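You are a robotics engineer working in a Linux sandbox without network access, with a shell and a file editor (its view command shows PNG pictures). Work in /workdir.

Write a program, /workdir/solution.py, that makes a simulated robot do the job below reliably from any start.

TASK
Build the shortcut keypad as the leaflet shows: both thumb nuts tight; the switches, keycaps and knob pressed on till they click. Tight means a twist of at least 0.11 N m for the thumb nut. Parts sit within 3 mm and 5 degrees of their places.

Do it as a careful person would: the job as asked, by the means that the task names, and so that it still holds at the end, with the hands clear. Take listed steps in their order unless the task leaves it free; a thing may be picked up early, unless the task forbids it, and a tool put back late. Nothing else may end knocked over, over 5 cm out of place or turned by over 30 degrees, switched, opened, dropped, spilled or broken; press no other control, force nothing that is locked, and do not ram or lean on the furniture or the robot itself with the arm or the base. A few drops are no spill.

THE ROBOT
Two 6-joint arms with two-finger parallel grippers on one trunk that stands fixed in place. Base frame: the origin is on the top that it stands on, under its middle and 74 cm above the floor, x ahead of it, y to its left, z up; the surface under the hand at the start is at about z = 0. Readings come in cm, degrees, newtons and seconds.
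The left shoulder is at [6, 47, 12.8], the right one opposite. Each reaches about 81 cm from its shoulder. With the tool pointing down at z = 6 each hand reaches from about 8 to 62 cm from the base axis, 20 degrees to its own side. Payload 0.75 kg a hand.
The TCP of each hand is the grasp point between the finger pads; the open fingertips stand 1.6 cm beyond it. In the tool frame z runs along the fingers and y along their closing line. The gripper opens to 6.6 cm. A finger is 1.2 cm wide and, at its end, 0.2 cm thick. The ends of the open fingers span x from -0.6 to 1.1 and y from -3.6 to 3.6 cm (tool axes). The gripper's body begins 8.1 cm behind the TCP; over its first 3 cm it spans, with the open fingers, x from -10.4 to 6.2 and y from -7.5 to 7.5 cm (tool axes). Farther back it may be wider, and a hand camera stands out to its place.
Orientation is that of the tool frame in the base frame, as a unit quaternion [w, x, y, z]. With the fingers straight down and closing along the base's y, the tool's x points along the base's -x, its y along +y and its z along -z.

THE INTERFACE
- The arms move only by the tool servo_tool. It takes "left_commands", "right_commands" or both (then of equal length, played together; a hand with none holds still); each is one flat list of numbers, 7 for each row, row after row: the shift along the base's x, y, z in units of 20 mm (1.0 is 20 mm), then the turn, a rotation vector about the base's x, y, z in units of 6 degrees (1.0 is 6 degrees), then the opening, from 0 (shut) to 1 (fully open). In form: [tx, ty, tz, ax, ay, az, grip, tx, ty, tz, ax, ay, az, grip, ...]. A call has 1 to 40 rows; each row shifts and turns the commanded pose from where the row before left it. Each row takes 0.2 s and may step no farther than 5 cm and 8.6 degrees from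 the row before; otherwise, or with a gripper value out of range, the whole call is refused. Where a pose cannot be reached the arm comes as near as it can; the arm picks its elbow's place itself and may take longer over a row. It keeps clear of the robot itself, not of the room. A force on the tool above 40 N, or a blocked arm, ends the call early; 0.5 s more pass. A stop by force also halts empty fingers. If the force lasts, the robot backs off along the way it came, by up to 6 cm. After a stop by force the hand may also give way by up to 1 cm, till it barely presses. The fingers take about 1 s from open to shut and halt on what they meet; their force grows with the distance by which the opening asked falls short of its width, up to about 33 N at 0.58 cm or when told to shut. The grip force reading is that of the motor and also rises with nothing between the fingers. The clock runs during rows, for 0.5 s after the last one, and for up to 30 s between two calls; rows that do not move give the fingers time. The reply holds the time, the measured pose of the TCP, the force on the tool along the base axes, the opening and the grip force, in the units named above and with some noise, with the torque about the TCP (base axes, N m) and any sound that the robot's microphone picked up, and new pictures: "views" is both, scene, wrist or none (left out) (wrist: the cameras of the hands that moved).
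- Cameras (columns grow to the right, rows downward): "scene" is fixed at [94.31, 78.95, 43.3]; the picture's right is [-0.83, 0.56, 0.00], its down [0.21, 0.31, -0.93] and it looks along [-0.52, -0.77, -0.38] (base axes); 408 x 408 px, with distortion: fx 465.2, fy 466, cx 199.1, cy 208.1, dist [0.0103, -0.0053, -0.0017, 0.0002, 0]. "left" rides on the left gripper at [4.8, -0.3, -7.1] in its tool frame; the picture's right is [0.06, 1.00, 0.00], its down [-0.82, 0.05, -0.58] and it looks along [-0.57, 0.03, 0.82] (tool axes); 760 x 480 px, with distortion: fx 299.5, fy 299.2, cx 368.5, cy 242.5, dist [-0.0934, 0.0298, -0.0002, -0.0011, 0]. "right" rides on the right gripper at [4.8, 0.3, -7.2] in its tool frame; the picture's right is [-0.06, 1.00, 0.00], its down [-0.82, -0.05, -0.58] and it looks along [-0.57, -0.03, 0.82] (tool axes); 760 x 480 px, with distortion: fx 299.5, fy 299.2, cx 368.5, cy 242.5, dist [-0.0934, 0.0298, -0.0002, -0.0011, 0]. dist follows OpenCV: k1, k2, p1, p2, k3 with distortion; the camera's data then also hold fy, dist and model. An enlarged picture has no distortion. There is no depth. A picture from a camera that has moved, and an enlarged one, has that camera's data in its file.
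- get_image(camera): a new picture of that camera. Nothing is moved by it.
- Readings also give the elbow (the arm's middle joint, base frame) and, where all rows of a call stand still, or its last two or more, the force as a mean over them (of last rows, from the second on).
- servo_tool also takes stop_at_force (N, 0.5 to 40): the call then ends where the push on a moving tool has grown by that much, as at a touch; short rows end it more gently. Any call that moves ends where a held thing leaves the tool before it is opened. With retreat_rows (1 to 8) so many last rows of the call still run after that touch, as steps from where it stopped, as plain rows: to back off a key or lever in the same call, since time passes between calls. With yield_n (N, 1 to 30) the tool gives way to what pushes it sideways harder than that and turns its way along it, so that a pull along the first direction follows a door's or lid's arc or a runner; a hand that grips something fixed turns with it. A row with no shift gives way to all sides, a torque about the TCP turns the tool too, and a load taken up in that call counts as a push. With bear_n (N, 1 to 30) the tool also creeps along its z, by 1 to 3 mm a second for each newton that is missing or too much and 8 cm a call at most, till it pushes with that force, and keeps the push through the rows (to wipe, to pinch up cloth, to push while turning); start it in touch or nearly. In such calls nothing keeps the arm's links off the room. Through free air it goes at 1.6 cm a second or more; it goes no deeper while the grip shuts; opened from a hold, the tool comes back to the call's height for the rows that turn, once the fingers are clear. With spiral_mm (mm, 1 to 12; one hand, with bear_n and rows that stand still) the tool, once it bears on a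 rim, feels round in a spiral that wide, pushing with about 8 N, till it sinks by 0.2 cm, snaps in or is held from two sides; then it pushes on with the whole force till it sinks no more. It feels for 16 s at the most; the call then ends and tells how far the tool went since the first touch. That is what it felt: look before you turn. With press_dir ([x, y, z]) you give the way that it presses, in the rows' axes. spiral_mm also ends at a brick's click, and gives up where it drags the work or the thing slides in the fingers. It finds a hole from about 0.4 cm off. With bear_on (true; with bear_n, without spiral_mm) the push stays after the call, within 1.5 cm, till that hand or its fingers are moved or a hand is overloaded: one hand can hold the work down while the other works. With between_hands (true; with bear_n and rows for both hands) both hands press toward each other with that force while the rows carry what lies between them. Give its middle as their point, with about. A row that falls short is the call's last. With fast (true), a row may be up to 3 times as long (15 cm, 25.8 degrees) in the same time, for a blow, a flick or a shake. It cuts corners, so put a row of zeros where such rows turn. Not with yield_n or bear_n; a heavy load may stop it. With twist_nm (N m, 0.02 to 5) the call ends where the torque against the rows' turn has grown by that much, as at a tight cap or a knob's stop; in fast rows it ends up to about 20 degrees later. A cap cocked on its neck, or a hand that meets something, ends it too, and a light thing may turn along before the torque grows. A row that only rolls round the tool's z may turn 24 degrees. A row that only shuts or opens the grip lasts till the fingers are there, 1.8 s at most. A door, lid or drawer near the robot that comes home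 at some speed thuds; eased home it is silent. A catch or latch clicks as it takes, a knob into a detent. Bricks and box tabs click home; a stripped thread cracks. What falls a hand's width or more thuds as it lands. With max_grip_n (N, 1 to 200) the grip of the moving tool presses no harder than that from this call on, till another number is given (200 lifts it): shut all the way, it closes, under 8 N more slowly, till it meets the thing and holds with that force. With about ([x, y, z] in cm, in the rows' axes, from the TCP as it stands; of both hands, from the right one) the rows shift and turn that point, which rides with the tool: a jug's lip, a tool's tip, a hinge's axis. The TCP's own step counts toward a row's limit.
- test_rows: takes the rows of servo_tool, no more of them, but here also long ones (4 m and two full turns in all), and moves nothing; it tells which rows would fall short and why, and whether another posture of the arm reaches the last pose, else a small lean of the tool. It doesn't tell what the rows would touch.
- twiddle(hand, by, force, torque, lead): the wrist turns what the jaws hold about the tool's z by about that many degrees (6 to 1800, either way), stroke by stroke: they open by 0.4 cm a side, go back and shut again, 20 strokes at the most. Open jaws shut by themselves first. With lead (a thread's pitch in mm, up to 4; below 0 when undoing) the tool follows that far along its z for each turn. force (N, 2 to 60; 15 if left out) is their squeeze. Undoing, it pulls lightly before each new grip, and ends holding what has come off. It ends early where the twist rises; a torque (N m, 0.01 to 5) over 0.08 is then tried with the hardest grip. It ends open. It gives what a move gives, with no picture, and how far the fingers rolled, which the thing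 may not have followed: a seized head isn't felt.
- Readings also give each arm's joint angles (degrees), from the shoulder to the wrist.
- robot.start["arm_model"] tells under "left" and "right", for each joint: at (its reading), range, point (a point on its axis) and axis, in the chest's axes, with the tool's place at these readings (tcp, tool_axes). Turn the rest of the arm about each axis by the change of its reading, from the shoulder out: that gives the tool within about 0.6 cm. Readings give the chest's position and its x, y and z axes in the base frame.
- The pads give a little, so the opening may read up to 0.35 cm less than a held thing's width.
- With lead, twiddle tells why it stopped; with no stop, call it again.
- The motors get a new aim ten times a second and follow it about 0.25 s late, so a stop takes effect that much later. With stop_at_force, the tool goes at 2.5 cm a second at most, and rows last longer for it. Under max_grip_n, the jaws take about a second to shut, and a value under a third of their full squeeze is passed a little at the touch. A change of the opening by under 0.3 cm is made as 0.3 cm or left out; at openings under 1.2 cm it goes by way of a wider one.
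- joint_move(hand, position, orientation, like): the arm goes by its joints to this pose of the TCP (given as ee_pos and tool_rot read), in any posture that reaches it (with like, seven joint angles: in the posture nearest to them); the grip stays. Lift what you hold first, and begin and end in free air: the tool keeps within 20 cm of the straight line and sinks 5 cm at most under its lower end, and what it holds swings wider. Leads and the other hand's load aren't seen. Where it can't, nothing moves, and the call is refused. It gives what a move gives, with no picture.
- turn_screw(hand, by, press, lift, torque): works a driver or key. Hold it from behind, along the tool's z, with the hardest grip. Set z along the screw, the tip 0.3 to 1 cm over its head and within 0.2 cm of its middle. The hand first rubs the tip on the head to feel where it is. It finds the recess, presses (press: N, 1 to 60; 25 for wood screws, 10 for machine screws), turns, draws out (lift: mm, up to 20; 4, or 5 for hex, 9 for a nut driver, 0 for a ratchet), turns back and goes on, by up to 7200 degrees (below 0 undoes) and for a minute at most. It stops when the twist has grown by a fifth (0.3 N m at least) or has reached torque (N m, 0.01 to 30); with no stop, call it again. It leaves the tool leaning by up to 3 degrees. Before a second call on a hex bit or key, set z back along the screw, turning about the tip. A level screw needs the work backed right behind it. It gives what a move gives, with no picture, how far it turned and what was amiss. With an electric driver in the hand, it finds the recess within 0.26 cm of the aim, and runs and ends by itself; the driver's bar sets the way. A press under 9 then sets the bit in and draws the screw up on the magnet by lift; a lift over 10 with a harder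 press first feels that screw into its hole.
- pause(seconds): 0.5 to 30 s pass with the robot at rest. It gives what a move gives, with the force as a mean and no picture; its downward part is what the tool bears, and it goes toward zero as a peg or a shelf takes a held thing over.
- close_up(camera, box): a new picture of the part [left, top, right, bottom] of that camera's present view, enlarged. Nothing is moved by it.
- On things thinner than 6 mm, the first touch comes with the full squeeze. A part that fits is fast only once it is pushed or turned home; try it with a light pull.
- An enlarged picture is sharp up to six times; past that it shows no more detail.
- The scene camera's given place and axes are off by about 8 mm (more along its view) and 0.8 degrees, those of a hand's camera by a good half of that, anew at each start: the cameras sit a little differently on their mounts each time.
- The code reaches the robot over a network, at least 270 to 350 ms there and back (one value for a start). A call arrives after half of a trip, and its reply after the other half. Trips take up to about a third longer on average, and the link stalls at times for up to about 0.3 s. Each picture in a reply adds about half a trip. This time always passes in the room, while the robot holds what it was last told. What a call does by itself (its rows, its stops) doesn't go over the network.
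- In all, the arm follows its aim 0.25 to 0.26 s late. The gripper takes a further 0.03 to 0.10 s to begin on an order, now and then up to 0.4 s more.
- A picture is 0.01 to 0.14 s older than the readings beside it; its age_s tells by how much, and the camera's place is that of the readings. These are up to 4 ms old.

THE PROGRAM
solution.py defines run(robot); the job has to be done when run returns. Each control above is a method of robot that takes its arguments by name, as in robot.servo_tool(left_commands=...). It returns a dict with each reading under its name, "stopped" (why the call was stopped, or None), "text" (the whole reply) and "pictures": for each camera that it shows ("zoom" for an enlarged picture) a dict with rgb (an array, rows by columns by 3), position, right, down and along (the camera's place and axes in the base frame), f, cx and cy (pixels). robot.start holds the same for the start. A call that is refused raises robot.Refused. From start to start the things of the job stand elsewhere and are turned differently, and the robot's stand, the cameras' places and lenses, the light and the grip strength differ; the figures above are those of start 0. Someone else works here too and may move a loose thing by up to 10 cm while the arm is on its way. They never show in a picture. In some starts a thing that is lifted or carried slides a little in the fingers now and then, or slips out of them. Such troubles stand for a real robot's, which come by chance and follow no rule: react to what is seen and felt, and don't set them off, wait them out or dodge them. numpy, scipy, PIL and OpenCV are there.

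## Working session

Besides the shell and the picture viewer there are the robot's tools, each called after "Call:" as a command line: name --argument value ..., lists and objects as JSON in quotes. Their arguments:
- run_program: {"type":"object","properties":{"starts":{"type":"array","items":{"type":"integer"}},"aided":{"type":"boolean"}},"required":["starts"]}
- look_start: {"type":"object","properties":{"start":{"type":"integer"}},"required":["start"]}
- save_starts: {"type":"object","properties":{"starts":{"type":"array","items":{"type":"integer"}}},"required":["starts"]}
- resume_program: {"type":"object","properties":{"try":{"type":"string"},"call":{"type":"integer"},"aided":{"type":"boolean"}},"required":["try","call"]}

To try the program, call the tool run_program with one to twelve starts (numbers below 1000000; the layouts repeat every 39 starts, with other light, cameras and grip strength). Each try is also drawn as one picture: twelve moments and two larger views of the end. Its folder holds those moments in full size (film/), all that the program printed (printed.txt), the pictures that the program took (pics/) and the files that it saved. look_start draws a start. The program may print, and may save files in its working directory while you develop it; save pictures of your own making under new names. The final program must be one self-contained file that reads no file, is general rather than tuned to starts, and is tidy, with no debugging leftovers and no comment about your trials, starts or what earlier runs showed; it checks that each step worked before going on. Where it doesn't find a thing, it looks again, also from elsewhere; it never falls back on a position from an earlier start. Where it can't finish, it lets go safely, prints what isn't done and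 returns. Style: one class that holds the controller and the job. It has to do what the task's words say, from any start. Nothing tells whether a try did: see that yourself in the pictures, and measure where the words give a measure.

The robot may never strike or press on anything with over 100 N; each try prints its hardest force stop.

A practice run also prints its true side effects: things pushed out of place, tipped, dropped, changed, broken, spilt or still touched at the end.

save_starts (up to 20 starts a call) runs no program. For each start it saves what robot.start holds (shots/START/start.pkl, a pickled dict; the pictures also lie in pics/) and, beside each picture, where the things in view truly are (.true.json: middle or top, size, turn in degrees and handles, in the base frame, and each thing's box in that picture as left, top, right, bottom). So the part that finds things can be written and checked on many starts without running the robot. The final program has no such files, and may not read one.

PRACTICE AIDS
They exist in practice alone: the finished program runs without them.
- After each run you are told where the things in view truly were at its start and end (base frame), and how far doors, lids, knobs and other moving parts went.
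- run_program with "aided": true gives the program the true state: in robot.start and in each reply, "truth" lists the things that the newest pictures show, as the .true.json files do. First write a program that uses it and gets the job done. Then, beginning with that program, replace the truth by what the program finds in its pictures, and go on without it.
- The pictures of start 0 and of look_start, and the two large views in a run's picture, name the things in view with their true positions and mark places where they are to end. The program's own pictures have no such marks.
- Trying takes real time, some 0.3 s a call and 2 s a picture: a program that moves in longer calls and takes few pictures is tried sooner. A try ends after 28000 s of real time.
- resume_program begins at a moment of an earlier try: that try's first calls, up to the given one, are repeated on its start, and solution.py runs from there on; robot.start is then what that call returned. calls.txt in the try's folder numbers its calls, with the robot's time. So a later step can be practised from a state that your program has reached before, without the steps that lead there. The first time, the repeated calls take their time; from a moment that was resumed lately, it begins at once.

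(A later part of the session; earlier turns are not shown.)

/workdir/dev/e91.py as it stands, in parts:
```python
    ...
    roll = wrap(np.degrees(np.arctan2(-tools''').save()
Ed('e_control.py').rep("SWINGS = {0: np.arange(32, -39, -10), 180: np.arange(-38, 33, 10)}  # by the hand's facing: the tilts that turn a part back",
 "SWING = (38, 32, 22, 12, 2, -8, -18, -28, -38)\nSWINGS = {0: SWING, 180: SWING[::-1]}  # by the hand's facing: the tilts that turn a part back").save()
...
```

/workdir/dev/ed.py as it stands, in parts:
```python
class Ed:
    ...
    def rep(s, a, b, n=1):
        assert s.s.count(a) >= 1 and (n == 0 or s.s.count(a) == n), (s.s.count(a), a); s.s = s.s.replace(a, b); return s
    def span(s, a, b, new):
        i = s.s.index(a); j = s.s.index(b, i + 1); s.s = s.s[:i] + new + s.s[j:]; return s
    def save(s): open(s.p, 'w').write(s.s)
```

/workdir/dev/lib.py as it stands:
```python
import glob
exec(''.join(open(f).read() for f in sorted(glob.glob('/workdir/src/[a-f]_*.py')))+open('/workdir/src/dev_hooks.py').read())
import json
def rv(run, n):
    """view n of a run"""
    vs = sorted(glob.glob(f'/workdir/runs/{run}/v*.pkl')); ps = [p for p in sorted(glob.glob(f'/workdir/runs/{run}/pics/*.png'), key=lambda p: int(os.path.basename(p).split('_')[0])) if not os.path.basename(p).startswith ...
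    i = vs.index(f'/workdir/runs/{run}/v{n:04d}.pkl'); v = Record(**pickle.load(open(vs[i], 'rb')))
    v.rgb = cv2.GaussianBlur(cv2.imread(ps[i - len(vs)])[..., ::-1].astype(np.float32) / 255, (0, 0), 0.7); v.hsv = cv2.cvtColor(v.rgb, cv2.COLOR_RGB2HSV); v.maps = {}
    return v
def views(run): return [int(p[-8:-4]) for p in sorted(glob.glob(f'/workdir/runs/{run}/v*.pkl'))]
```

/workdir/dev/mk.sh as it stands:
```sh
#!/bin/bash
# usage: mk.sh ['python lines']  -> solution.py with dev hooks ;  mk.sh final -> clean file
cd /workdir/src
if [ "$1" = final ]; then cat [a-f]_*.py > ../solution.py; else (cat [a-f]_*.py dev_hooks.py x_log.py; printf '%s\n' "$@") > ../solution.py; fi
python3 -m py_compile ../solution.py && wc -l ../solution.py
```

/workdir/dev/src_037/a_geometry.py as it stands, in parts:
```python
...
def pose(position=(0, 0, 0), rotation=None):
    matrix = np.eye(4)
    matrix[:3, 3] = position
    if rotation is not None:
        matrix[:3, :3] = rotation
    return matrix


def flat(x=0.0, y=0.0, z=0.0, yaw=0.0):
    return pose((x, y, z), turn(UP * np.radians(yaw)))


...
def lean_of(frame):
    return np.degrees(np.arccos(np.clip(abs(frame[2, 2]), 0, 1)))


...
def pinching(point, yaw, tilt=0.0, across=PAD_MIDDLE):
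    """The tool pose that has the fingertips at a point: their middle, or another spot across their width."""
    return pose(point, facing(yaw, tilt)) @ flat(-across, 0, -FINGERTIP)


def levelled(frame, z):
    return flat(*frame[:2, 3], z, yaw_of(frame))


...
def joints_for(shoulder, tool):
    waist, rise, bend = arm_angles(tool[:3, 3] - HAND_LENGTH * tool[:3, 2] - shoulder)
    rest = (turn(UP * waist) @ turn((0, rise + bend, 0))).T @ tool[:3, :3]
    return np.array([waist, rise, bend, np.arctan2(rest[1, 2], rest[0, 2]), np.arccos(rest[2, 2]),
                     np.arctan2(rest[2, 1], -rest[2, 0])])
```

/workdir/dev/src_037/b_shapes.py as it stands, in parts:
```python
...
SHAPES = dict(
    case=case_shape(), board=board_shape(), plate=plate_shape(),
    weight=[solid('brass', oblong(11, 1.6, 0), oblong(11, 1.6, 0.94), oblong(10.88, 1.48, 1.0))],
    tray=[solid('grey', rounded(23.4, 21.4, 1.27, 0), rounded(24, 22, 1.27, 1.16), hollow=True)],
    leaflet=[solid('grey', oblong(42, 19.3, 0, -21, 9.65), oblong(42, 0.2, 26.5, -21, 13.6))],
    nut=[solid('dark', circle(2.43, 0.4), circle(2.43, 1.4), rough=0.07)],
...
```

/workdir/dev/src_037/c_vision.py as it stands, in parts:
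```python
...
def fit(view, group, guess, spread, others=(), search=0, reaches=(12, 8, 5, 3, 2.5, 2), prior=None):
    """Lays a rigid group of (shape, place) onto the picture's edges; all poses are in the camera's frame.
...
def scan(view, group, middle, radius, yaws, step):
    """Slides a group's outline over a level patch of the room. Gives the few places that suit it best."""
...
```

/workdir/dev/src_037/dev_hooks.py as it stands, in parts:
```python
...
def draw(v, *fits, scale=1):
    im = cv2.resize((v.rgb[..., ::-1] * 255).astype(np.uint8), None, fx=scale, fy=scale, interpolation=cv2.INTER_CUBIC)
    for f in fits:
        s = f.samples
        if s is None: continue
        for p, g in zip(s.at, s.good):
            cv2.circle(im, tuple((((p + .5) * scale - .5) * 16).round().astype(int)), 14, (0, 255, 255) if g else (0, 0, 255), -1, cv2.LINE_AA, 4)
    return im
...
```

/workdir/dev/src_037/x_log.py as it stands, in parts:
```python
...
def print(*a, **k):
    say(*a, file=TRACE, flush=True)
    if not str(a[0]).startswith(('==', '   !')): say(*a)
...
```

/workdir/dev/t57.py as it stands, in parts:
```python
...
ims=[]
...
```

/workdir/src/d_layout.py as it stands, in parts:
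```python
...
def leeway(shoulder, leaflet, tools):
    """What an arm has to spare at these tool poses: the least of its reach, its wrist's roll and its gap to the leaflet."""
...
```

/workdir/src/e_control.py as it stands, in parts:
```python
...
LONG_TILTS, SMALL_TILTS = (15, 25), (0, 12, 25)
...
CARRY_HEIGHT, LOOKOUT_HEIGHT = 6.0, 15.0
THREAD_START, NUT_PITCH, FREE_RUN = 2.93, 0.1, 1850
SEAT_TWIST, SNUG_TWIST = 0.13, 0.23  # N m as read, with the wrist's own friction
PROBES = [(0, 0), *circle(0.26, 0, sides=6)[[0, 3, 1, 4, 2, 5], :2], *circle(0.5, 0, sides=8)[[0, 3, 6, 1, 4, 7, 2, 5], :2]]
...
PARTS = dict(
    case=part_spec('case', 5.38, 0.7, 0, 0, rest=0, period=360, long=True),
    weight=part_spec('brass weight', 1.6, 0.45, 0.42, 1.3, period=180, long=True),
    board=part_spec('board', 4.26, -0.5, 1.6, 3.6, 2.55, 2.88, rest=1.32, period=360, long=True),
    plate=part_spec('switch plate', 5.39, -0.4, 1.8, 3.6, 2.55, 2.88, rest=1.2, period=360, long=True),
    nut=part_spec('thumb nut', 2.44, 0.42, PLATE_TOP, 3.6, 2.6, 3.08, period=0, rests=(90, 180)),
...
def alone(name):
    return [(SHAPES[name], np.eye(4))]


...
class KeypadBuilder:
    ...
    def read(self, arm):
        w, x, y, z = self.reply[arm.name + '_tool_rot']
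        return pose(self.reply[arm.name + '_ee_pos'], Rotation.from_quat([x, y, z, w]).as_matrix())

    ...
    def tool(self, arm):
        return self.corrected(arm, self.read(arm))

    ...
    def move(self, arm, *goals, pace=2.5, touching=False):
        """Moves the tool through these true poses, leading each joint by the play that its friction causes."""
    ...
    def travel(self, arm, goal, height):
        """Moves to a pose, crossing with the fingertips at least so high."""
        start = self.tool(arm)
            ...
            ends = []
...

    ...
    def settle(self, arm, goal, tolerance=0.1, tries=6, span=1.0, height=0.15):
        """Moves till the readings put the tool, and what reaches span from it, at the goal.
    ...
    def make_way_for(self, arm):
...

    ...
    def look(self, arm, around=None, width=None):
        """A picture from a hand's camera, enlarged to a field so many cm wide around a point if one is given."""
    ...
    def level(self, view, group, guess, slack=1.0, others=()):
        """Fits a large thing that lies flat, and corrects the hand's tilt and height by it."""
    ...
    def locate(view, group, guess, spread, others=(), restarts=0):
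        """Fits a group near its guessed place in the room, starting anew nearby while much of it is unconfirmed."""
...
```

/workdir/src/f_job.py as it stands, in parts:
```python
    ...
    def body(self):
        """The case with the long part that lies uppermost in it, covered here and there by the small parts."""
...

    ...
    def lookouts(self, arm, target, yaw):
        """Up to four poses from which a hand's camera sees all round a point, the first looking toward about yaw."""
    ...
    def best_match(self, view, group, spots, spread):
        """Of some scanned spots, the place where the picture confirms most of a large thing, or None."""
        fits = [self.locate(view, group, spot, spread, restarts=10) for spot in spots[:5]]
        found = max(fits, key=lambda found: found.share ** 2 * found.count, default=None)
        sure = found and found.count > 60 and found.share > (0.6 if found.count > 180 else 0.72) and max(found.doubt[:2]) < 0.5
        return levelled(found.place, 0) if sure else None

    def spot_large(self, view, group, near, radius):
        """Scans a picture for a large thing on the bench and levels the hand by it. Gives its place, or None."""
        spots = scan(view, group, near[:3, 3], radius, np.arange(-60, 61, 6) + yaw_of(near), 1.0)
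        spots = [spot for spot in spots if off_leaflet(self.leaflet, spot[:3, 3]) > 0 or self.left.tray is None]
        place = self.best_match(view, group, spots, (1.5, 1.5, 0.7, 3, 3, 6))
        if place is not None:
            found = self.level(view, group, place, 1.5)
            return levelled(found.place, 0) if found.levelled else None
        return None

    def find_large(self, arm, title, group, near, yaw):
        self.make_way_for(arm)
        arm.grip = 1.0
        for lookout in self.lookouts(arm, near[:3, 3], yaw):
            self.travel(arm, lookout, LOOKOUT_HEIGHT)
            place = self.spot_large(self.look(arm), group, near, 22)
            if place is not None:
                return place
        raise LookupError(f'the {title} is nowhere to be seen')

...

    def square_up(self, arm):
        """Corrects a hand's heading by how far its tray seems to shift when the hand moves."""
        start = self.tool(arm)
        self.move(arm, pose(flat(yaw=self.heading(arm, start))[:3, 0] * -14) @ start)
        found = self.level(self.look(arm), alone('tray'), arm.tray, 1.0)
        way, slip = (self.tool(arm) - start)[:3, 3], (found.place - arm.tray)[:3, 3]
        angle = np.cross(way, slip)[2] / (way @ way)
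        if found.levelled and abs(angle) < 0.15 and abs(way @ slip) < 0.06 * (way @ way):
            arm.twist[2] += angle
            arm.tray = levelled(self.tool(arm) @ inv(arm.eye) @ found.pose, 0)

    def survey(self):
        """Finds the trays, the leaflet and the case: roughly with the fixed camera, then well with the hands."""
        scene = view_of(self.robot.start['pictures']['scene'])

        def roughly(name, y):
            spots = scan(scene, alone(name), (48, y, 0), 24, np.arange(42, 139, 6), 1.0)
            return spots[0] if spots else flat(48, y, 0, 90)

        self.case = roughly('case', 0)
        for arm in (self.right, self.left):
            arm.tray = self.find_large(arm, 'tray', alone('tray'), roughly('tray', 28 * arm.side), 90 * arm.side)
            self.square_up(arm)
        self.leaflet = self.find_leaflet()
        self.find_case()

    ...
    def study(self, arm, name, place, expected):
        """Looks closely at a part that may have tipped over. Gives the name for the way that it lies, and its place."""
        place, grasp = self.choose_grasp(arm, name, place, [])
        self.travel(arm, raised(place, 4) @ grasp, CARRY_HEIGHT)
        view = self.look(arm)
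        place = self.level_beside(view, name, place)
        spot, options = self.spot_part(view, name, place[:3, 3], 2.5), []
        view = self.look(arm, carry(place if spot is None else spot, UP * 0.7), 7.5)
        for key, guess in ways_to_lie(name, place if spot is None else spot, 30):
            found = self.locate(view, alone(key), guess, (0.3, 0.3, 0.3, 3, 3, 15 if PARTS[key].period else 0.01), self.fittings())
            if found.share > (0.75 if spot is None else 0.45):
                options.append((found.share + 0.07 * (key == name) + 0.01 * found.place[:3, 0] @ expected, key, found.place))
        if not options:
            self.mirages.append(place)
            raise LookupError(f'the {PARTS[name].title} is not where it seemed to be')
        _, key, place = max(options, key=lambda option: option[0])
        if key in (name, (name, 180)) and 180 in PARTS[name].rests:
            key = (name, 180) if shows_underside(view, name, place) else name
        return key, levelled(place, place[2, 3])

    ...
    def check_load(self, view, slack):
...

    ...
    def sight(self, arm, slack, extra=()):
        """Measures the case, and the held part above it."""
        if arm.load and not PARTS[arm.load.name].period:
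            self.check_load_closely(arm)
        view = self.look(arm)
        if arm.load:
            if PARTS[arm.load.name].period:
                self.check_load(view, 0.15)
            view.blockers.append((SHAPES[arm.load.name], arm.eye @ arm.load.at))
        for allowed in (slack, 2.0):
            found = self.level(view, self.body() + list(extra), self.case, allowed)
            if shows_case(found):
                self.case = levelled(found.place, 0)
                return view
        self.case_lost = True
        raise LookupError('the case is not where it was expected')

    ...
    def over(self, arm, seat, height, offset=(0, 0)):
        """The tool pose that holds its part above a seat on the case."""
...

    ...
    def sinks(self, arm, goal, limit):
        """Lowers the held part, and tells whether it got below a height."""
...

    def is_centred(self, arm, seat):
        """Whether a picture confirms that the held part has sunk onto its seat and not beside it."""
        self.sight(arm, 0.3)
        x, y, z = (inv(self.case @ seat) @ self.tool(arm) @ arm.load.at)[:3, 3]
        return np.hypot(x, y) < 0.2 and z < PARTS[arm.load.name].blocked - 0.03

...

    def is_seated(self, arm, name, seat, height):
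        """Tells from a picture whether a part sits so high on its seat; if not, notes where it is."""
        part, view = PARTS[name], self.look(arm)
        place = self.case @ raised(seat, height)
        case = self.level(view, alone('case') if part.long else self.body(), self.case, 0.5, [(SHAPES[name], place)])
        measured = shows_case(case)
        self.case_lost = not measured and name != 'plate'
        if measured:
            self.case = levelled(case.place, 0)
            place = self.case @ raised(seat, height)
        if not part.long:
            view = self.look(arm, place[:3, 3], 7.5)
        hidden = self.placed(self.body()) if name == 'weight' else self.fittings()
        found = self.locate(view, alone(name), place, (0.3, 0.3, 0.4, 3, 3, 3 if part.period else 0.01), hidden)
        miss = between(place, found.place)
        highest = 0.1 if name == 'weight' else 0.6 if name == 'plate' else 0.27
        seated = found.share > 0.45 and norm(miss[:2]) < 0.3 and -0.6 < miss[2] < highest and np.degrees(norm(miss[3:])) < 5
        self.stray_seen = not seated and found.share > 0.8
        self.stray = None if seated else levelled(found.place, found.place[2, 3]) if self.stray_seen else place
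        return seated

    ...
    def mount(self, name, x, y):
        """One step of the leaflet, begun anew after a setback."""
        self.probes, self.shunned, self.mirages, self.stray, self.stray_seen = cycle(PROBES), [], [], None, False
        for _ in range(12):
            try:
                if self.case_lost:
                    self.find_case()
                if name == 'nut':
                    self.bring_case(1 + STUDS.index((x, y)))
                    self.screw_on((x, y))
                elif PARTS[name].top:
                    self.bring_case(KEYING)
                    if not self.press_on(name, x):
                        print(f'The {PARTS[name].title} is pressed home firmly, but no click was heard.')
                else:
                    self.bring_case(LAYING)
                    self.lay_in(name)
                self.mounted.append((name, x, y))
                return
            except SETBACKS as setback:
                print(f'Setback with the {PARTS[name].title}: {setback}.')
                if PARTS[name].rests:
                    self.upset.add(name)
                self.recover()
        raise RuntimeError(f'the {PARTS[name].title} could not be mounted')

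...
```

```bash
cd /workdir/dev; for r in 033 036 037 038; do python3 t42.py $r nut 2>/dev/null; done | awk '{print $3,$4,$(NF-2),$6}' | python3 -c "
import sys,collections,numpy as np
G=collections.defaultdict(list)
for l in sys.stdin:
    a=l.split()
    try: G[(a[0],a[1],a[2])].append(float(a[3]))
    except: pass
for k in sorted(G): print(k,len(G[k]),'%.2f %.2f'%(np.mean(G[k]),np.std(G[k])))
"; grep -n "sight(" ../src/f_job.py | grep -v "^[0-9]*: *self.sight"; grep -h -A3 "pick right nut" ../runs/03[678]*/trace.txt | grep "fit nut" | cut -c1-200 | head -5;  grep -h "fit nut .*n 1[0-9][0-9] " ../runs/038_start60/trace.txt | cut -c1-200 | head -14
```

```text
('l', '-0', '3.5') 6 2.99 0.03
('l', '-0', '3.6') 4 2.98 0.03
('l', '-0', '3.9') 4 3.32 0.01
('l', '12', '3.5') 2 2.90 0.09
('l', '12', '3.6') 16 2.80 0.05
('l', '12', '3.9') 8 3.11 0.04
('l', '25', '3.3') 1 2.64 0.00
('l', '25', '3.5') 5 2.94 0.03
('l', '25', '3.6') 39 2.93 0.07
('l', '25', '3.7') 3 3.03 0.04
('l', '25', '3.8') 11 3.18 0.05
('l', '25', '3.9') 20 3.30 0.07
('l', '25', '4.0') 1 2.55 0.00
('l', '25', '4.1') 1 2.62 0.00
('r', '-0', '3.5') 18 3.01 0.07
('r', '-0', '3.6') 3 2.83 0.04
215:    def sight(self, arm, slack, extra=()):
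 117  276.4     . fit nut [53.63 17.98 0.35 0.07 -0.01 86.54] from [53.64 17.94 0.41 86.54] share 0.95 n 142 true [53.6, 18.0, 1.1] 87.0 0 d [0.03 -0.02]
 120  280.3     . fit nut [53.57 18.00 0.29 0.07 -0.03 86.54] from [53.59 17.97 0.32 86.54] share 0.94 n 144 true [53.6, 18.0, 1.1] 87.0 0 d [-0.03 0.00]
 155  336.9     . fit nut [38.56 4.21 2.77 0.81 0.10 89.32] from [38.56 4.10 2.93 89.32] share 0.99 n 148 true [38.6, 4.2, 3.6] 80.0 0 d [-0.04 0.01]
 255  524.1    . fit nut [38.91 3.94 2.37 -0.64 -0.52 87.76] from [38.90 3.86 2.30 87.76] share 0.99 n 157 true [38.9, 4.1, 3.0] 65.0 0 d [0.01 -0.16]
 260  535.8     . fit nut [53.14 11.42 0.38 -0.02 -0.02 86.64] from [53.16 11.41 0.41 86.64] share 1.00 n 144 true [53.3, 11.5, 1.1] 87.0 0 d [-0.16 -0.08]
 263  539.5     . fit nut [53.11 11.41 0.32 -0.01 -0.02 86.64] from [53.13 11.40 0.35 86.64] share 1.00 n 162 true [53.3, 11.5, 1.1] 87.0 0 d [-0.19 -0.09]
 283  584.2     . fit nut [39.53 -4.75 2.33 0.01 0.01 86.24] from [39.54 -4.76 2.31 86.24] share 0.84 n 131 true [39.1, -4.0, 3.0] 88.0 0 d [0.43 -0.75]
 286  587.9     . fit nut [39.55 -4.77 2.39 0.01 -0.01 86.24] from [39.57 -4.77 2.34 86.24] share 0.91 n 145 true [39.1, -4.0, 3.0] 88.0 0 d [0.45 -0.77]
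 346  708.5     . fit nut [39.19 -4.25 2.63 0.05 -0.16 86.64] from [39.17 -4.25 2.30 86.64] share 1.00 n 146 true [39.4, -4.1, 3.6] 68.0 0 d [-0.21 -0.15]
 349  714.4     . fit nut [39.24 -4.23 2.75 -0.02 0.01 86.64] from [39.23 -4.26 2.65 86.64] share 1.00 n 162 true [39.4, -4.1, 3.6] 68.0 0 d [-0.16 -0.13]
 352  719.8     . fit nut [39.20 -4.22 2.78 -0.03 -0.02 86.64] from [39.22 -4.25 2.75 86.64] share 1.00 n 162 true [39.4, -4.1, 3.6] 68.0 0 d [-0.20 -0.12]
 375  782.0     . fit nut [39.10 -4.45 2.68 0.16 0.30 86.64] from [39.09 -4.44 2.30 86.64] share 1.00 n 144 true [39.2, -4.2, 3.5] 64.0 0 d [-0.10 -0.25]
 378  786.6     . fit nut [39.05 -4.37 2.77 -0.02 -0.02 86.64] from [39.07 -4.39 2.70 86.64] share 1.00 n 157 true [39.2, -4.2, 3.5] 64.0 0 d [-0.15 -0.17]
 381  790.3     . fit nut [39.03 -4.37 2.86 -0.01 -0.01 86.64] from [39.04 -4.38 2.79 86.64] share 1.00 n 168 true [39.2, -4.2, 3.5] 64.0 0 d [-0.17 -0.17]
```

```bash
cd /workdir/dev; grep -n "TRAY_FLOOR\b" ../src/[a-d]*.py | head -3; cat > t78.py <<'E'
from lib import *
import re,sys
S=[]
for p in sorted(sum((glob.glob(f'/workdir/runs/{r}_*/') for r in ('036','037','038')),[])):
    run=p.split('/')[-2]; T=open(p+'trace.txt').read().split('\n'); held=None; k=0
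    for l in T:
        if ' pick ' in l: held=l.split()[4]; tilt=l.split('[')[2].split()[4]; k=0; hand=l.split()[3]
        if 'clasp' in l or 'recover' in l: held=None
        m=re.search(r'fit nut \[(.*?)\].*share (\S+) n (\d+) true \[(.*?)\] \S+ (\d+)',l)
        if held=='nut' and m and int(m[3])>100:
            zc=float(m[4].split(',')[2]); k+=1
            if zc in (1.1,3.0) and m[5]=='0':
                n=int(l.split()[0]); v=rv(run,n); v.hsv=None; v.rgb=(v.rgb*255).round().astype(np.uint8)
                S.append((run,n,hand,abs(round(float(tilt))),k,zc,v))
pickle.dump([(*s[:6],vars(s[6])) for s in S],open('nutviews.pkl','wb')); print(len(S))
E
python3 t78.py; cat > t79.py <<'E'
from lib import *
from collections import defaultdict
S=pickle.load(open('nutviews.pkl','rb'))
def ev(shape,label):
    G=defaultdict(list)
    for run,n,hand,tilt,k,zc,d in S:
        v=Record(**d); v.rgb=v.rgb.astype(np.float32)/255; v.hsv=cv2.cvtColor(v.rgb,cv2.COLOR_RGB2HSV); v.maps={}
        f=fit(v,[(shape,np.eye(4))],v.fits[-1][1],np.array((.1,.1,.3,.7,.7,.005)),v.blockers,8,(5,3,2.5,2))
        P=v.pose@f.pose; e=v.pose[:3,3]-P[:3,3]
        G[(tilt,k,zc)].append((P[2,3]-(.4 if zc<2 else 2.3),np.degrees(np.arctan2(norm(e[:2]),e[2])),f.share))
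    print(label,' | '.join('%s n%d a%.0f z %.2f sd %.2f sh %.2f'%(k,len(G[k]),np.mean(G[k],0)[1],np.mean(G[k],0)[0],np.std(G[k],0)[0],np.mean(G[k],0)[2]) for k in sorted(G)))
if __name__=='__main__': ev(SHAPES['nut'],'now')
E
python3 t79.py | tr '|' '\n'
```

```text
../src/b_shapes.py:45:STUD_TOP, PLATE_TOP, TRAY_FLOOR = 3.2, 2.3, 0.45
162
now (0, 1, 1.1) n9 a17 z 0.10 sd 0.11 sh 0.94 
 (0, 1, 3.0) n13 a18 z -0.03 sd 0.10 sh 0.82 
 (0, 2, 1.1) n9 a21 z 0.10 sd 0.13 sh 0.96 
 (0, 2, 3.0) n13 a22 z 0.03 sd 0.10 sh 0.87 
 (12, 1, 1.1) n17 a9 z -0.08 sd 0.04 sh 0.96 
 (12, 2, 1.1) n17 a11 z -0.10 sd 0.07 sh 0.95 
 (25, 1, 1.1) n42 a2 z 0.01 sd 0.06 sh 1.00 
 (25, 2, 1.1) n42 a2 z 0.00 sd 0.07 sh 1.00
```

```bash
cd /workdir/dev; cat > t80.py <<'E'
from lib import *
S=pickle.load(open('nutviews.pkl','rb')); ims=[]
for t in (0,12,25):
  for run,n,hand,tilt,k,zc,d in [s for s in S if s[3]==t and s[4]==2 and s[5]<2][:9:3]:
    v=Record(**d); v.rgb=v.rgb.astype(np.float32)/255; v.hsv=cv2.cvtColor(v.rgb,cv2.COLOR_RGB2HSV); v.maps={}
    f=fit(v,alone('nut'),v.fits[-1][1],np.array((.1,.1,.3,.7,.7,.005)),v.blockers,8,(5,3,2.5,2))
    v.rgb=v.rgb**.55; im=draw(v,f); c=f.samples.at.mean(0).astype(int)
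    im=cv2.copyMakeBorder(im,200,200,200,200,0)[c[1]+20:c[1]+380,c[0]+20:c[0]+380].copy(); cv2.putText(im,'%d %.2f'%(t,(v.pose@f.pose)[2,3]-.4),(4,14),0,.5,(255,255,0)); ims.append(im)
cv2.imwrite('m.png',np.vstack([np.hstack(ims[i:i+3]) for i in (0,3,6)]))
E
python3 t80.py
```

```text
(no output)
```

View /workdir/dev/m.png

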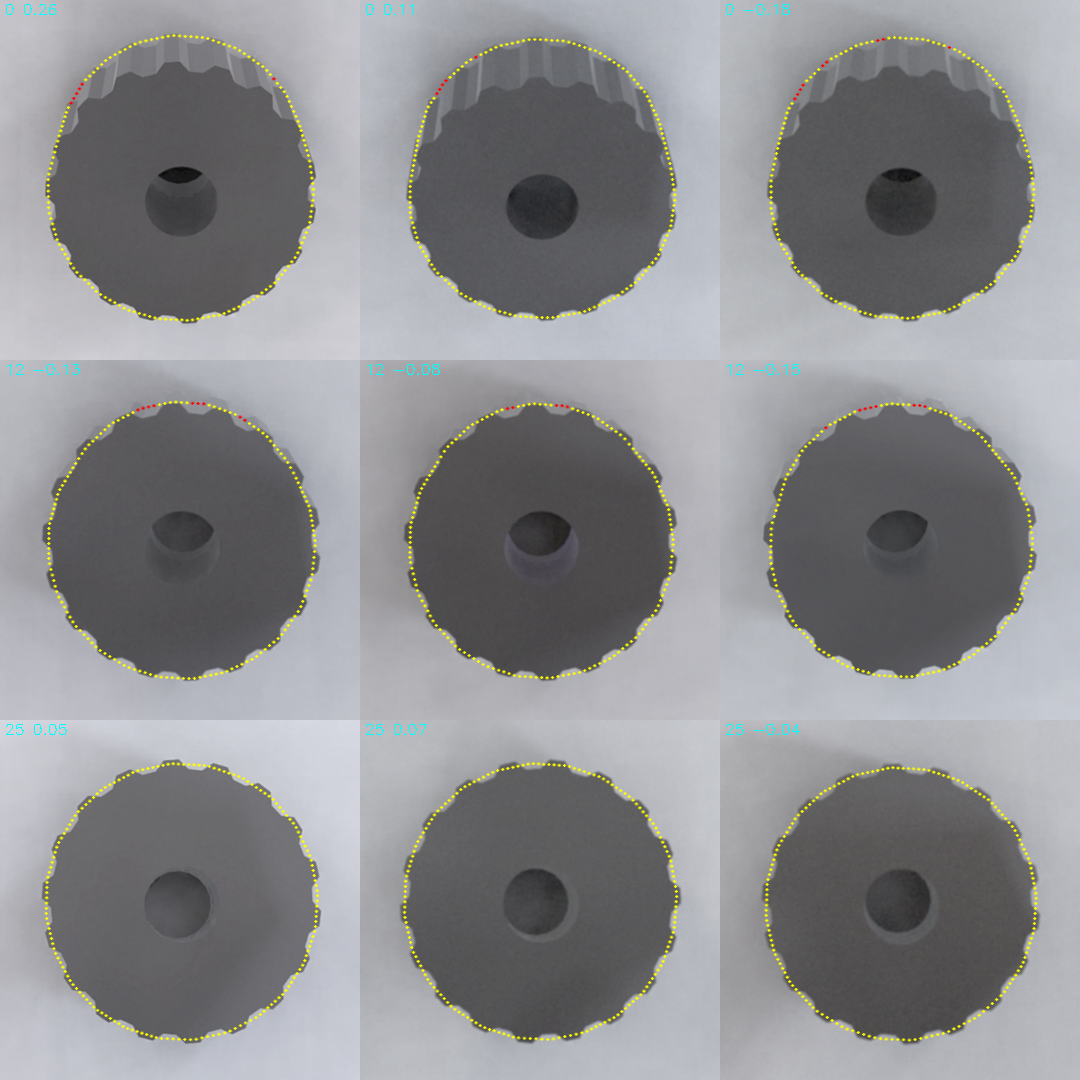

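```bash
cd /workdir/dev; cat t75.py; cat t76.py; cat ed.py
```

```text
from lib import *
from lay2 import layout
import sys
def pic(p):
    d=json.load(open(p[:-4]+'.json')); d['rgb']=cv2.imread(p)[...,::-1].copy(); return d
seen=set(); E=[]
for p in sorted(glob.glob('/workdir/runs/03*/pics/000_scene.png'))+sorted(glob.glob('/workdir/shots/*/pics/*scene.png')):
    s=int(p.split('/')[3].split('start')[-1])
    if s in seen or s%2!=int(sys.argv[1]): continue
    seen.add(s); L=layout(s%39); v=view_of(pic(p)); o=[]
    for name,key,mid in (('tray','A',(49,-27,0)),('tray','B',(51,26,0)),('case','case',(50,0,0))):
        sp=scan(v,alone(name),mid,15,np.arange(54,127,6),1.0)
        o.append(norm(sp[0][:2,3]-L[key][:2]) if sp else 99)
    E.append(o)
    if max(o)>5: print(s,np.round(o,1),flush=True)
print(len(E),np.median(E,0))
for key in ('A','B','case'):
    X=np.array([layout(n)[key] for n in range(39)]); print(key,X.min(0),X.max(0))
print('mid',np.abs(np.array([(layout(n)['A'][:2]+layout(n)['B'][:2])/2-layout(n)['case'][:2] for n in range(39)])).max(0))
from lib import *
from lay2 import layout,R2
import sys,re
K=KeypadBuilder
jobs=[]
for p in sorted(glob.glob('/workdir/runs/03[1-9]_*/trace.txt')):
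    run=p.split('/')[3]; ns=sorted({int(l.split()[0]) for l in open(p) if '. fit leaflet' in l})
    jobs+=[(run,n) for n in ns]
for run,n in jobs[int(sys.argv[1])::2]:
    try: v=rv(run,n)
    except Exception as e: print(run,n,'skip'); continue
    lf=layout(int(run.split('start')[1])%39)['leaf']; true=lf[:2]+R2(lf[2])@[21,-9.65]
    t0=time.time(); x,y=v.reading[:2,3]
    spots=scan(v,alone('leaflet'),(x-7,y,0),16,np.arange(60,121,5),1.0)
    cands=spots[:5]+[s@flat(a) for s in spots[:2] for a in (-4.5,-3,-1.5,1.5,3,4.5)]
    F=[K.locate(v,alone('leaflet'),s,(1,1,.1,.7,.7,3),restarts=10 if i<5 else 0) for i,s in enumerate(cands)]
    o=''
    for G in (F[:5],F):
        if not G: continue
        f=max(G,key=lambda f:f.share**2*f.count)
        o+=' | err %4.1f sh %.2f n %3d dbt %.2f'%(norm(f.place[:2,3]-true),f.share,f.count,max(f.doubt[:2]) if f.count else 9)
    print(run[2:],n,true.round(),o,'%.0fs'%(time.time()-t0),flush=True)
class Ed:
    def __init__(s, name): s.p = '/workdir/src/' + name; s.s = open(s.p).read()
    def rep(s, a, b, n=1):
        assert s.s.count(a) >= 1 and (n == 0 or s.s.count(a) == n), (s.s.count(a), a); s.s = s.s.replace(a, b); return s
    def span(s, a, b, new):
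        i = s.s.index(a); j = s.s.index(b, i + 1); s.s = s.s[:i] + new + s.s[j:]; return s
    def save(s): open(s.p, 'w').write(s.s)
```

```bash
cd /workdir; for r in 038_start47 038_start57; do n=$(grep -n "not where it was expected" runs/$r/trace.txt | head -1 | cut -d: -f1); sed -n $((n-16)),$((n))p runs/$r/trace.txt | grep -v "level \[\|@\|choose_grasp" | sed 's/from \[[^]]*\] //; s/-0\.00/0/g; s/ 0\.00/ 0/g; s/\.00\b//g; s/\b0\./\./g; s/  */ /g' | cut -c1-175; done
```

```text
 481 933.9 press_on switch -3
 481 933.9 find_part left switch
 482 940.1 > mv l [49.36 17.10 16.39 -20 0 90] err [-.05 .11 .08 -.07 -.07 -.23] F [-3.1, 1.2, -2.6] sp 5.3
 483 940.1 . fit tray [49.37 19.36 .05 .54 .04 81.84] share 1 n 172 true [49.4, 19.4, .6] 82.0 0 d [-.03 -.04]
 483 940.1 . fit switch [48.26 16.84 .43 0 .02 81.43] share 1 n 30 true [48.3, 17.0, 1.2] 82.0 0 d [-.04 -.16]
 483 940.1 . fit switch [47.54 11.89 .43 -.03 .04 81.49] share 1 n 37 true [47.6, 12.0, 1.2] 82.0 0 d [-.06 -.11]
 483 940.1 . fit switch [49.70 26.72 .46 0 .01 81.48] share .95 n 31 true [49.7, 26.9, 1.2] 82.0 0 d [0 -.18]
 483 940.1 . fit switch [40.71 17.81 .44 0 .01 82.55] share .43 n 15 true [48.3, 17.0, 1.2] 82.0 0 d [-7.59 .81]
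 483 940.1 spot_part view switch [49.38 19.20 .45] 22 -> [48.26 16.83 .45 0 0 81.43]
 483 940.1 pick left switch [48.26 16.83 .45 0 0 81.43] [.33 0 2.15 0 0 0]
 484 944.1 > mv l [48.31 17.16 7.60 0 0 81.43] err [.25 -.05 .07 -.15 -.05 -.11] F [7.0, -4.9, .7] sp 5.4
 485 944.1 . fit tray [49.67 18.93 .15 -.09 .70 81.53] share .96 n 75 true [49.4, 19.4, .6] 82.0 0 d [.27 -.47]
 485 944.1 . fit switch [48.67 16.60 .46 .01 0 81.12] share 0 n 10 true [47.6, 12.0, 1.2] 82.0 0 d [1.07 4.60]
Setback with the key switch: the key switch is not where it was expected.
 399 837.6 find_part left switch
 400 843.4 > mv l [52.93 26.60 16.39 -20 0 90] err [-.02 .26 .06 -.01 -.04 .15] F [-3.4, .5, -2.3] sp 5.6
 401 843.4 . fit tray [53.16 28.91 -.09 .44 -.36 98.24] share .99 n 164 true [53.1, 29.0, .6] 99.0 0 d [.06 -.09]
 401 843.4 . fit switch [51.94 31.14 .45 .02 -.01 99.11] share 1 n 30 true [51.9, 31.4, 1.2] 99.0 0 d [.04 -.26]
 401 843.4 . fit switch [51.23 36.07 .45 .01 0 97.93] share 1 n 28 true [51.2, 36.3, 1.2] 99.0 0 d [.03 -.23]
 401 843.4 . fit switch [52.65 26.19 .46 .01 0 97.72] share 1 n 21 true [52.7, 26.4, 1.2] 99.0 0 d [-.05 -.21]
 401 843.4 . fit switch [53.37 21.24 .45 -.03 -.01 98.06] share 1 n 31 true [53.4, 21.5, 1.2] 99.0 0 d [-.03 -.26]
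 401 843.4 . fit switch [46.99 29.87 .46 -.02 0 101.30] share .38 n 17 true [51.9, 31.4, 1.2] 99.0 0 d [-4.91 -1.53]
 401 843.4 spot_part view switch [53.06 28.78 .45] 22 -> [51.94 31.14 .45 0 0 99.11]
 401 843.4 pick left switch [51.94 31.14 .45 0 0 99.11] [.66 0 2.13 0 12 0]
 402 847.4 > mv l [51.84 31.79 7.58 -11.85 -1.90 99.11] err [.05 .04 -.20 -.08 -.03 .30] F [8.2, -2.6, -.8] sp 10.6
 403 847.4 . fit tray [52.93 28.75 .25 -.21 -.13 96.87] share 1 n 82 true [53.1, 29.0, .6] 99.0 0 d [-.17 -.25]
 403 847.4 . fit switch [51.84 31.12 .45 0 0 97.96] share 0 n 5 true [52.7, 26.4, 1.2] 99.0 0 d [-.86 4.72]
Setback with the key switch: the key switch is not where it was expected.
```

```bash
cd /workdir/dev; cp -r ../src src_038; python3 - <<'E'
from ed import Ed
f=Ed('f_job.py')
f.rep("""        fits = [self.locate(view, group, spot, spread, restarts=10) for spot in spots[:5]]
        found = max(fits, key=lambda found: found.share ** 2 * found.count, default=None)
        sure = found and found.count > 60 and found.share > (0.6 if found.count > 180 else 0.72) and max(found.doubt[:2]) < 0.5
        return levelled(found.place, 0) if sure else None
""","""        fits = [self.locate(view, group, spot, spread, restarts=10 * (rank < 5)) for rank, spot in enumerate(spots)]
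        found = max(fits, key=lambda found: found.share ** 2 * found.count, default=None)
        sure = found and any(found.count > count and found.share > share for count, share in ((180, 0.6), (60, 0.72), (40, 0.9)))
        return levelled(found.place, 0) if sure and max(found.doubt[:2]) < 0.5 else None
""")
f.rep("place = self.best_match(view, group, spots, (1.5, 1.5, 0.7, 3, 3, 6))","place = self.best_match(view, group, spots[:5], (1.5, 1.5, 0.7, 3, 3, 6))")
f.span("    def find_large(","    def square_up(",'''    def find_large(self, arm, title, group, guesses, yaw):
        """Looks for a large thing about each of some places in turn, and then again from other sides."""
        self.make_way_for(arm)
        arm.grip = 1.0
        looks = [(rank, near, lookout) for near in guesses for rank, lookout in enumerate(self.lookouts(arm, near[:3, 3], yaw))]
        for _, near, lookout in sorted(looks, key=lambda look: look[0]):
            self.travel(arm, lookout, LOOKOUT_HEIGHT)
            place = self.spot_large(self.look(arm), group, near, 22)
            if place is not None:
                return place
        raise LookupError(f'the {title} is nowhere to be seen')

    def find_case(self):
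        arm = min(self.arms.values(), key=lambda arm: norm(arm.shoulder - self.case[:3, 3]))
        between_trays = flat(*(self.left.tray + self.right.tray)[:3, 3] / 2, 90)
        self.case = self.find_large(arm, 'case', self.body(), (self.case, between_trays), -70 * arm.side)
        self.case_lost = False

    def find_leaflet(self):
        for x, y, z in ((36, 17, 17), (36, 27, 17), (33, 20, 17), (42, 27, 15), (41, 19, 15)):
            self.travel(self.left, pinching((x, y, z), 0, 28), z)
            view = self.look(self.left)
            self.level(view, alone('tray'), self.left.tray)
            spots = scan(view, alone('leaflet'), (x - 6, y, 0), 16, np.arange(60, 121, 5), 1.0)
            slid = [spot @ flat(along) for spot in spots[:2] for along in (-4.5, -3, -1.5, 1.5, 3, 4.5)]
            place = self.best_match(view, alone('leaflet'), spots[:5] + slid, (1, 1, 0.1, 0.7, 0.7, 3))
            if place is not None:
                return place
        raise LookupError('the leaflet is nowhere to be seen')

''')
f.span("        def roughly(name, y):","        self.leaflet = self.find_leaflet()","""        def guesses(name, y):
            return [*scan(scene, alone(name), (50, y, 0), 16, np.arange(42, 139, 6), 1.0)[:1], flat(50, y, 0, 90)]

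        self.case = guesses('case', 0)[0]
        for arm in (self.right, self.left):
            arm.tray = self.find_large(arm, 'tray', alone('tray'), guesses('tray', 26.5 * arm.side), 90 * arm.side)
            self.square_up(arm)
""")
f.rep("if found.share > (0.75 if spot is None else 0.45):","if found.share > (0.45 if spot is not None else 0.6 if key == name else 0.75):")
f.rep('''"""Measures the case, and the held part above it."""''','''"""Measures the held part, and the case under it. Gives the case's place with any tilt that it has."""''')
f.rep("""                self.case = levelled(found.place, 0)
                return view
""","""                self.case = levelled(found.place, 0)
                return found.place
""")
f.span("    def is_centred(","    def is_seated(",'''    def is_centred(self, arm, seat, limit):
        """Whether a picture shows the held part on its seat, not beside it, and sunk below a height."""
        case = self.sight(arm, 0.3)
        x, y, z = (inv(case @ seat) @ self.tool(arm) @ arm.load.at)[:3, 3]
        return np.hypot(x, y) < 0.2 and z < limit

    def lower_on(self, arm, seat, span=1.0):
        """Lowers the held part till it has found its stud, hole or stem, feeling round about while it is blocked.

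        A round part swings unseen in the fingers each time that it is blocked, so it gets few tries on one grip.
        """
        part = PARTS[arm.load.name]
        blocked = part.blocked + (arm.load.name == 'nut') * np.interp(lean_of(arm.load.at), SMALL_TILTS, FLUTE_ERRORS)
        depths = [(part.probe, blocked)] + [(part.seat - 0.05, part.seat + 0.45)] * part.long
        for offset in [(0, 0), *islice(self.probes, len(PROBES) if part.period else 3)]:
            self.settle(arm, self.over(arm, seat, part.hover, offset), 0.05 + 0.002 * span, 10, span, 0.12)
            sunk = all(self.sinks(arm, self.over(arm, seat, aim, offset), limit) for aim, limit in depths)
            if sunk and (part.period or self.is_centred(arm, seat, blocked)):
                return offset
            self.move(arm, self.over(arm, seat, part.hover + 0.6, offset))
            if part.long:
                self.check_load(self.look(arm), 0.4)
            elif self.is_centred(arm, seat, blocked + 0.25):  # it has caught after all, and the case follows it
                self.move(arm, self.over(arm, seat, part.probe), pace=1, touching=True)
                return 0, 0
        raise RuntimeError(f'the {part.title} does not go onto its seat')

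''')
f.rep("for _ in range(12):","for _ in range(16):")
f.save()
e=Ed('e_control.py')
e.rep("SEAT_TWIST, SNUG","FLUTE_ERRORS = (0.08, -0.11, 0)  # how much too high a nut seems at the small tilts, by the way that its flutes show\nSEAT_TWIST, SNUG")
e.save()
E
grep -n "def lean_of" -A4 ../src/a_geometry.py; python3 - <<'E'
import os; os.chdir('/workdir/dev')
exec(open('lib.py').read())
print(lean_of(inv(pinching((0,0,1),0,25))), lean_of(inv(pinching((0,0,1),180,0))))
from lay2 import layout
b=KeypadBuilder.__new__(KeypadBuilder)
import glob
n,d=pickle.load(open(sorted(glob.glob('/workdir/runs/038_start58/state*.pkl'))[0],'rb')); vars(b).update(d)
for p in ((36, 17, 17), (36, 27, 17), (33, 20, 17), (42, 27, 15), (41, 19, 15),(42,17,13)):
    print(p,np.degrees(joints_for(b.left.shoulder,pinching(p,0,28))).round(), leeway(b.left.shoulder,flat(34,21,0,90),pinching(p,0,28)))
E
python3 t75.py 0 | tail -8
```

```text
48:def lean_of(frame):
49-    return np.degrees(np.arccos(np.clip(abs(frame[2, 2]), 0, 1)))
50-
51-
52-def raised(frame, height):
24.99999999999999 0.0
(36, 17, 17) [-37.  30.  59. -18. 113. -40.] 3.9155720915659202
(36, 27, 17) [-26.  19.  78. -13. 109. -28.] 8.628165074229535
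(33, 20, 17) [-36.  21.  74. -17. 107. -38.] 7.696438021635359
(42, 27, 15) [-23.  31.  62. -12. 113. -25.] 4.524381969029669
(41, 19, 15) [-32.  39.  49. -16. 116. -36.] 1.9209743717715924
(42, 17, 13) [-33.  45.  42. -17. 117. -37.] 0.8212233812490624
22 [7.6 3.5 3.8]
50 [13.  20.5  2.5]
60 [5.3 3.  5.4]
40 [2.06 1.6  1.73]
A [ 44.45 -36.07  60.  ] [ 53.53 -18.79 116.  ]
B [47.52 18.38 77.  ] [ 54.18  34.21 102.  ]
case [43.8 -8.9 62. ] [ 52.4   8.6 116. ]
mid [4.6  3.15]
```

```bash
cd /workdir; dev/mk.sh 'STOP_AFTER=0'
```

```text
1833 ../solution.py
```

Call:
run_program --starts '[48,50,55]' --aided true

```text
start 48: the program ran to its end; ended at 47 s after 15 calls; force stops 0; side effects: none; picture: runs/039_start48/film.png
truly, at the start (base frame, cm): keypad case middle [51.6, -6.3, 1.6], turned 111.0 degrees; brass weight middle [55.7, -34.2, 0.9], turned 88.0 degrees; keypad board middle [49.7, -34.0, 2.0], turned 88.0 degrees; switch plate middle [42.5, -33.8, 1.5], turned 88.0 degrees; thumb nut middle [56.7, 12.0, 1.1], turned 90.0 degrees; thumb nut middle [56.7, 18.5, 1.1], turned 90.0 degrees; key switch middle [50.7, 11.5, 1.2], turned 90.0 degrees; key switch middle [50.7, 16.5, 1.2], turned 90.0 degrees; key switch middle [50.7, 21.5, 1.2], turned 90.0 degrees; key switch middle [50.7, 26.5, 1.2], turned 90.0 degrees; red keycap middle [44.9, 21.5, 1.0], turned 90.0 degrees; yellow keycap middle [44.9, 11.5, 1.0], turned 90.0 degrees; green keycap middle [44.9, 26.5, 1.0], turned 90.0 degrees; blue keycap middle [44.9, 16.5, 1.0], turned 90.0 degrees; volume knob middle [56.7, 25.5, 1.3], turned 90.0 degrees; leaflet middle [19.0, -9.2, 13.3], turned 97.0 degrees
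truly, at the end (base frame, cm): keypad case middle [51.6, -6.3, 1.6], turned 111.0 degrees; brass weight middle [55.7, -34.2, 0.9], turned 88.0 degrees; keypad board middle [49.7, -34.0, 2.0], turned 88.0 degrees; switch plate middle [42.5, -33.8, 1.5], turned 88.0 degrees; thumb nut middle [56.7, 12.0, 1.1], turned 90.0 degrees; thumb nut middle [56.7, 18.5, 1.1], turned 90.0 degrees; key switch middle [50.7, 11.5, 1.2], turned 90.0 degrees; key switch middle [50.7, 16.5, 1.2], turned 90.0 degrees; key switch middle [50.7, 21.5, 1.2], turned 90.0 degrees; key switch middle [50.7, 26.5, 1.2], turned 90.0 degrees; red keycap middle [44.9, 21.5, 1.0], turned 90.0 degrees; yellow keycap middle [44.9, 11.5, 1.0], turned 90.0 degrees; green keycap middle [44.9, 26.5, 1.0], turned 90.0 degrees; blue keycap middle [44.9, 16.5, 1.0], turned 90.0 degrees; volume knob middle [56.7, 25.5, 1.3], turned 90.0 degrees; yellow t-shirt middle [32.9, 40.2, 3.1], its own corners (two of the hem, then the upper outer ends) [[29.5, 43.0, 0.2], [35.3, 41.9, 0.1], [41.5, 43.4, 0.1], [28.1, 36.5, 0.1]], the middle of its top edge [38.5, 38.6, 2.2], 20% lying open
mounted 0 cpu 11

start 50: the program ran to its end; ended at 47 s after 15 calls; force stops 0; side effects: none; picture: runs/039_start50/film.png
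truly, at the start (base frame, cm): keypad case middle [52.1, -7.6, 1.6], turned 98.0 degrees; brass weight middle [59.4, -35.0, 0.9], turned 79.0 degrees; keypad board middle [53.4, -33.9, 2.0], turned 79.0 degrees; switch plate middle [46.4, -32.6, 1.5], turned 79.0 degrees; thumb nut middle [58.7, 11.8, 1.1], turned 88.0 degrees; thumb nut middle [59.0, 18.3, 1.1], turned 88.0 degrees; key switch middle [52.7, 11.5, 1.2], turned 88.0 degrees; key switch middle [52.9, 16.5, 1.2], turned 88.0 degrees; key switch middle [53.1, 21.5, 1.2], turned 88.0 degrees; key switch middle [53.2, 26.5, 1.2], turned 88.0 degrees; red keycap middle [47.3, 21.7, 1.0], turned 88.0 degrees; yellow keycap middle [46.9, 11.7, 1.0], turned 88.0 degrees; green keycap middle [47.4, 26.7, 1.0], turned 88.0 degrees; blue keycap middle [47.1, 16.7, 1.0], turned 88.0 degrees; volume knob middle [59.2, 25.3, 1.3], turned 88.0 degrees; leaflet middle [22.3, -5.5, 13.3], turned 97.0 degrees
truly, at the end (base frame, cm): keypad case middle [52.1, -7.6, 1.6], turned 98.0 degrees; brass weight middle [59.4, -35.0, 0.9], turned 79.0 degrees; keypad board middle [53.4, -33.9, 2.0], turned 79.0 degrees; switch plate middle [46.4, -32.6, 1.5], turned 79.0 degrees; thumb nut middle [58.7, 11.8, 1.1], turned 88.0 degrees; thumb nut middle [59.0, 18.3, 1.1], turned 88.0 degrees; key switch middle [52.7, 11.5, 1.2], turned 88.0 degrees; key switch middle [52.9, 16.5, 1.2], turned 88.0 degrees; key switch middle [53.1, 21.5, 1.2], turned 88.0 degrees; key switch middle [53.2, 26.5, 1.2], turned 88.0 degrees; red keycap middle [47.3, 21.7, 1.0], turned 88.0 degrees; yellow keycap middle [46.9, 11.7, 1.0], turned 88.0 degrees; green keycap middle [47.4, 26.7, 1.0], turned 88.0 degrees; blue keycap middle [47.1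, 16.7, 1.0], turned 88.0 degrees; volume knob middle [59.2, 25.3, 1.3], turned 88.0 degrees; yellow t-shirt middle [32.9, 40.2, 3.1], its own corners (two of the hem, then the upper outer ends) [[29.5, 43.0, 0.2], [35.3, 41.9, 0.1], [41.5, 43.4, 0.1], [28.1, 36.5, 0.1]], the middle of its top edge [38.5, 38.6, 2.2], 20% lying open
mounted 0 cpu 11

start 55: the program ran to its end; ended at 60 s after 21 calls; force stops 0; side effects: none; picture: runs/039_start55/film.png
truly, at the start (base frame, cm): keypad case middle [49.5, -8.0, 1.6], turned 102.0 degrees; brass weight middle [58.7, -34.7, 0.9], turned 100.0 degrees; keypad board middle [52.7, -35.7, 2.0], turned 100.0 degrees; switch plate middle [45.7, -36.9, 1.5], turned 100.0 degrees; thumb nut middle [56.7, 12.0, 1.1], turned 90.0 degrees; thumb nut middle [56.7, 18.5, 1.1], turned 90.0 degrees; key switch middle [50.7, 11.5, 1.2], turned 90.0 degrees; key switch middle [50.7, 16.5, 1.2], turned 90.0 degrees; key switch middle [50.7, 21.5, 1.2], turned 90.0 degrees; key switch middle [50.7, 26.5, 1.2], turned 90.0 degrees; red keycap middle [44.9, 21.5, 1.0], turned 90.0 degrees; yellow keycap middle [44.9, 11.5, 1.0], turned 90.0 degrees; green keycap middle [44.9, 26.5, 1.0], turned 90.0 degrees; blue keycap middle [44.9, 16.5, 1.0], turned 90.0 degrees; volume knob middle [56.7, 25.5, 1.3], turned 90.0 degrees; leaflet middle [23.5, -9.7, 13.3], turned 77.0 degrees
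truly, at the end (base frame, cm): keypad case middle [49.5, -8.0, 1.6], turned 102.0 degrees; brass weight middle [58.7, -34.7, 0.9], turned 100.0 degrees; keypad board middle [52.7, -35.7, 2.0], turned 100.0 degrees; switch plate middle [45.7, -36.9, 1.5], turned 100.0 degrees; thumb nut middle [56.7, 12.0, 1.1], turned 90.0 degrees; thumb nut middle [56.7, 18.5, 1.1], turned 90.0 degrees; key switch middle [50.7, 11.5, 1.2], turned 90.0 degrees; key switch middle [50.7, 16.5, 1.2], turned 90.0 degrees; key switch middle [50.7, 21.5, 1.2], turned 90.0 degrees; key switch middle [50.7, 26.5, 1.2], turned 90.0 degrees; red keycap middle [44.9, 21.5, 1.0], turned 90.0 degrees; yellow keycap middle [44.9, 11.5, 1.0], turned 90.0 degrees; green keycap middle [44.9, 26.5, 1.0], turned 90.0 degrees; blue keycap middle [44.9, 16.5, 1.0], turned 90.0 degrees; volume knob middle [56.7, 25.5, 1.3], turned 90.0 degrees; yellow t-shirt middle [32.9, 40.2, 3.1], its own corners (two of the hem, then the upper outer ends) [[29.5, 43.0, 0.2], [35.3, 41.9, 0.1], [41.5, 43.4, 0.1], [28.1, 36.5, 0.1]], the middle of its top edge [38.5, 38.6, 2.2], 20% lying open
mounted 0 cpu 14
```

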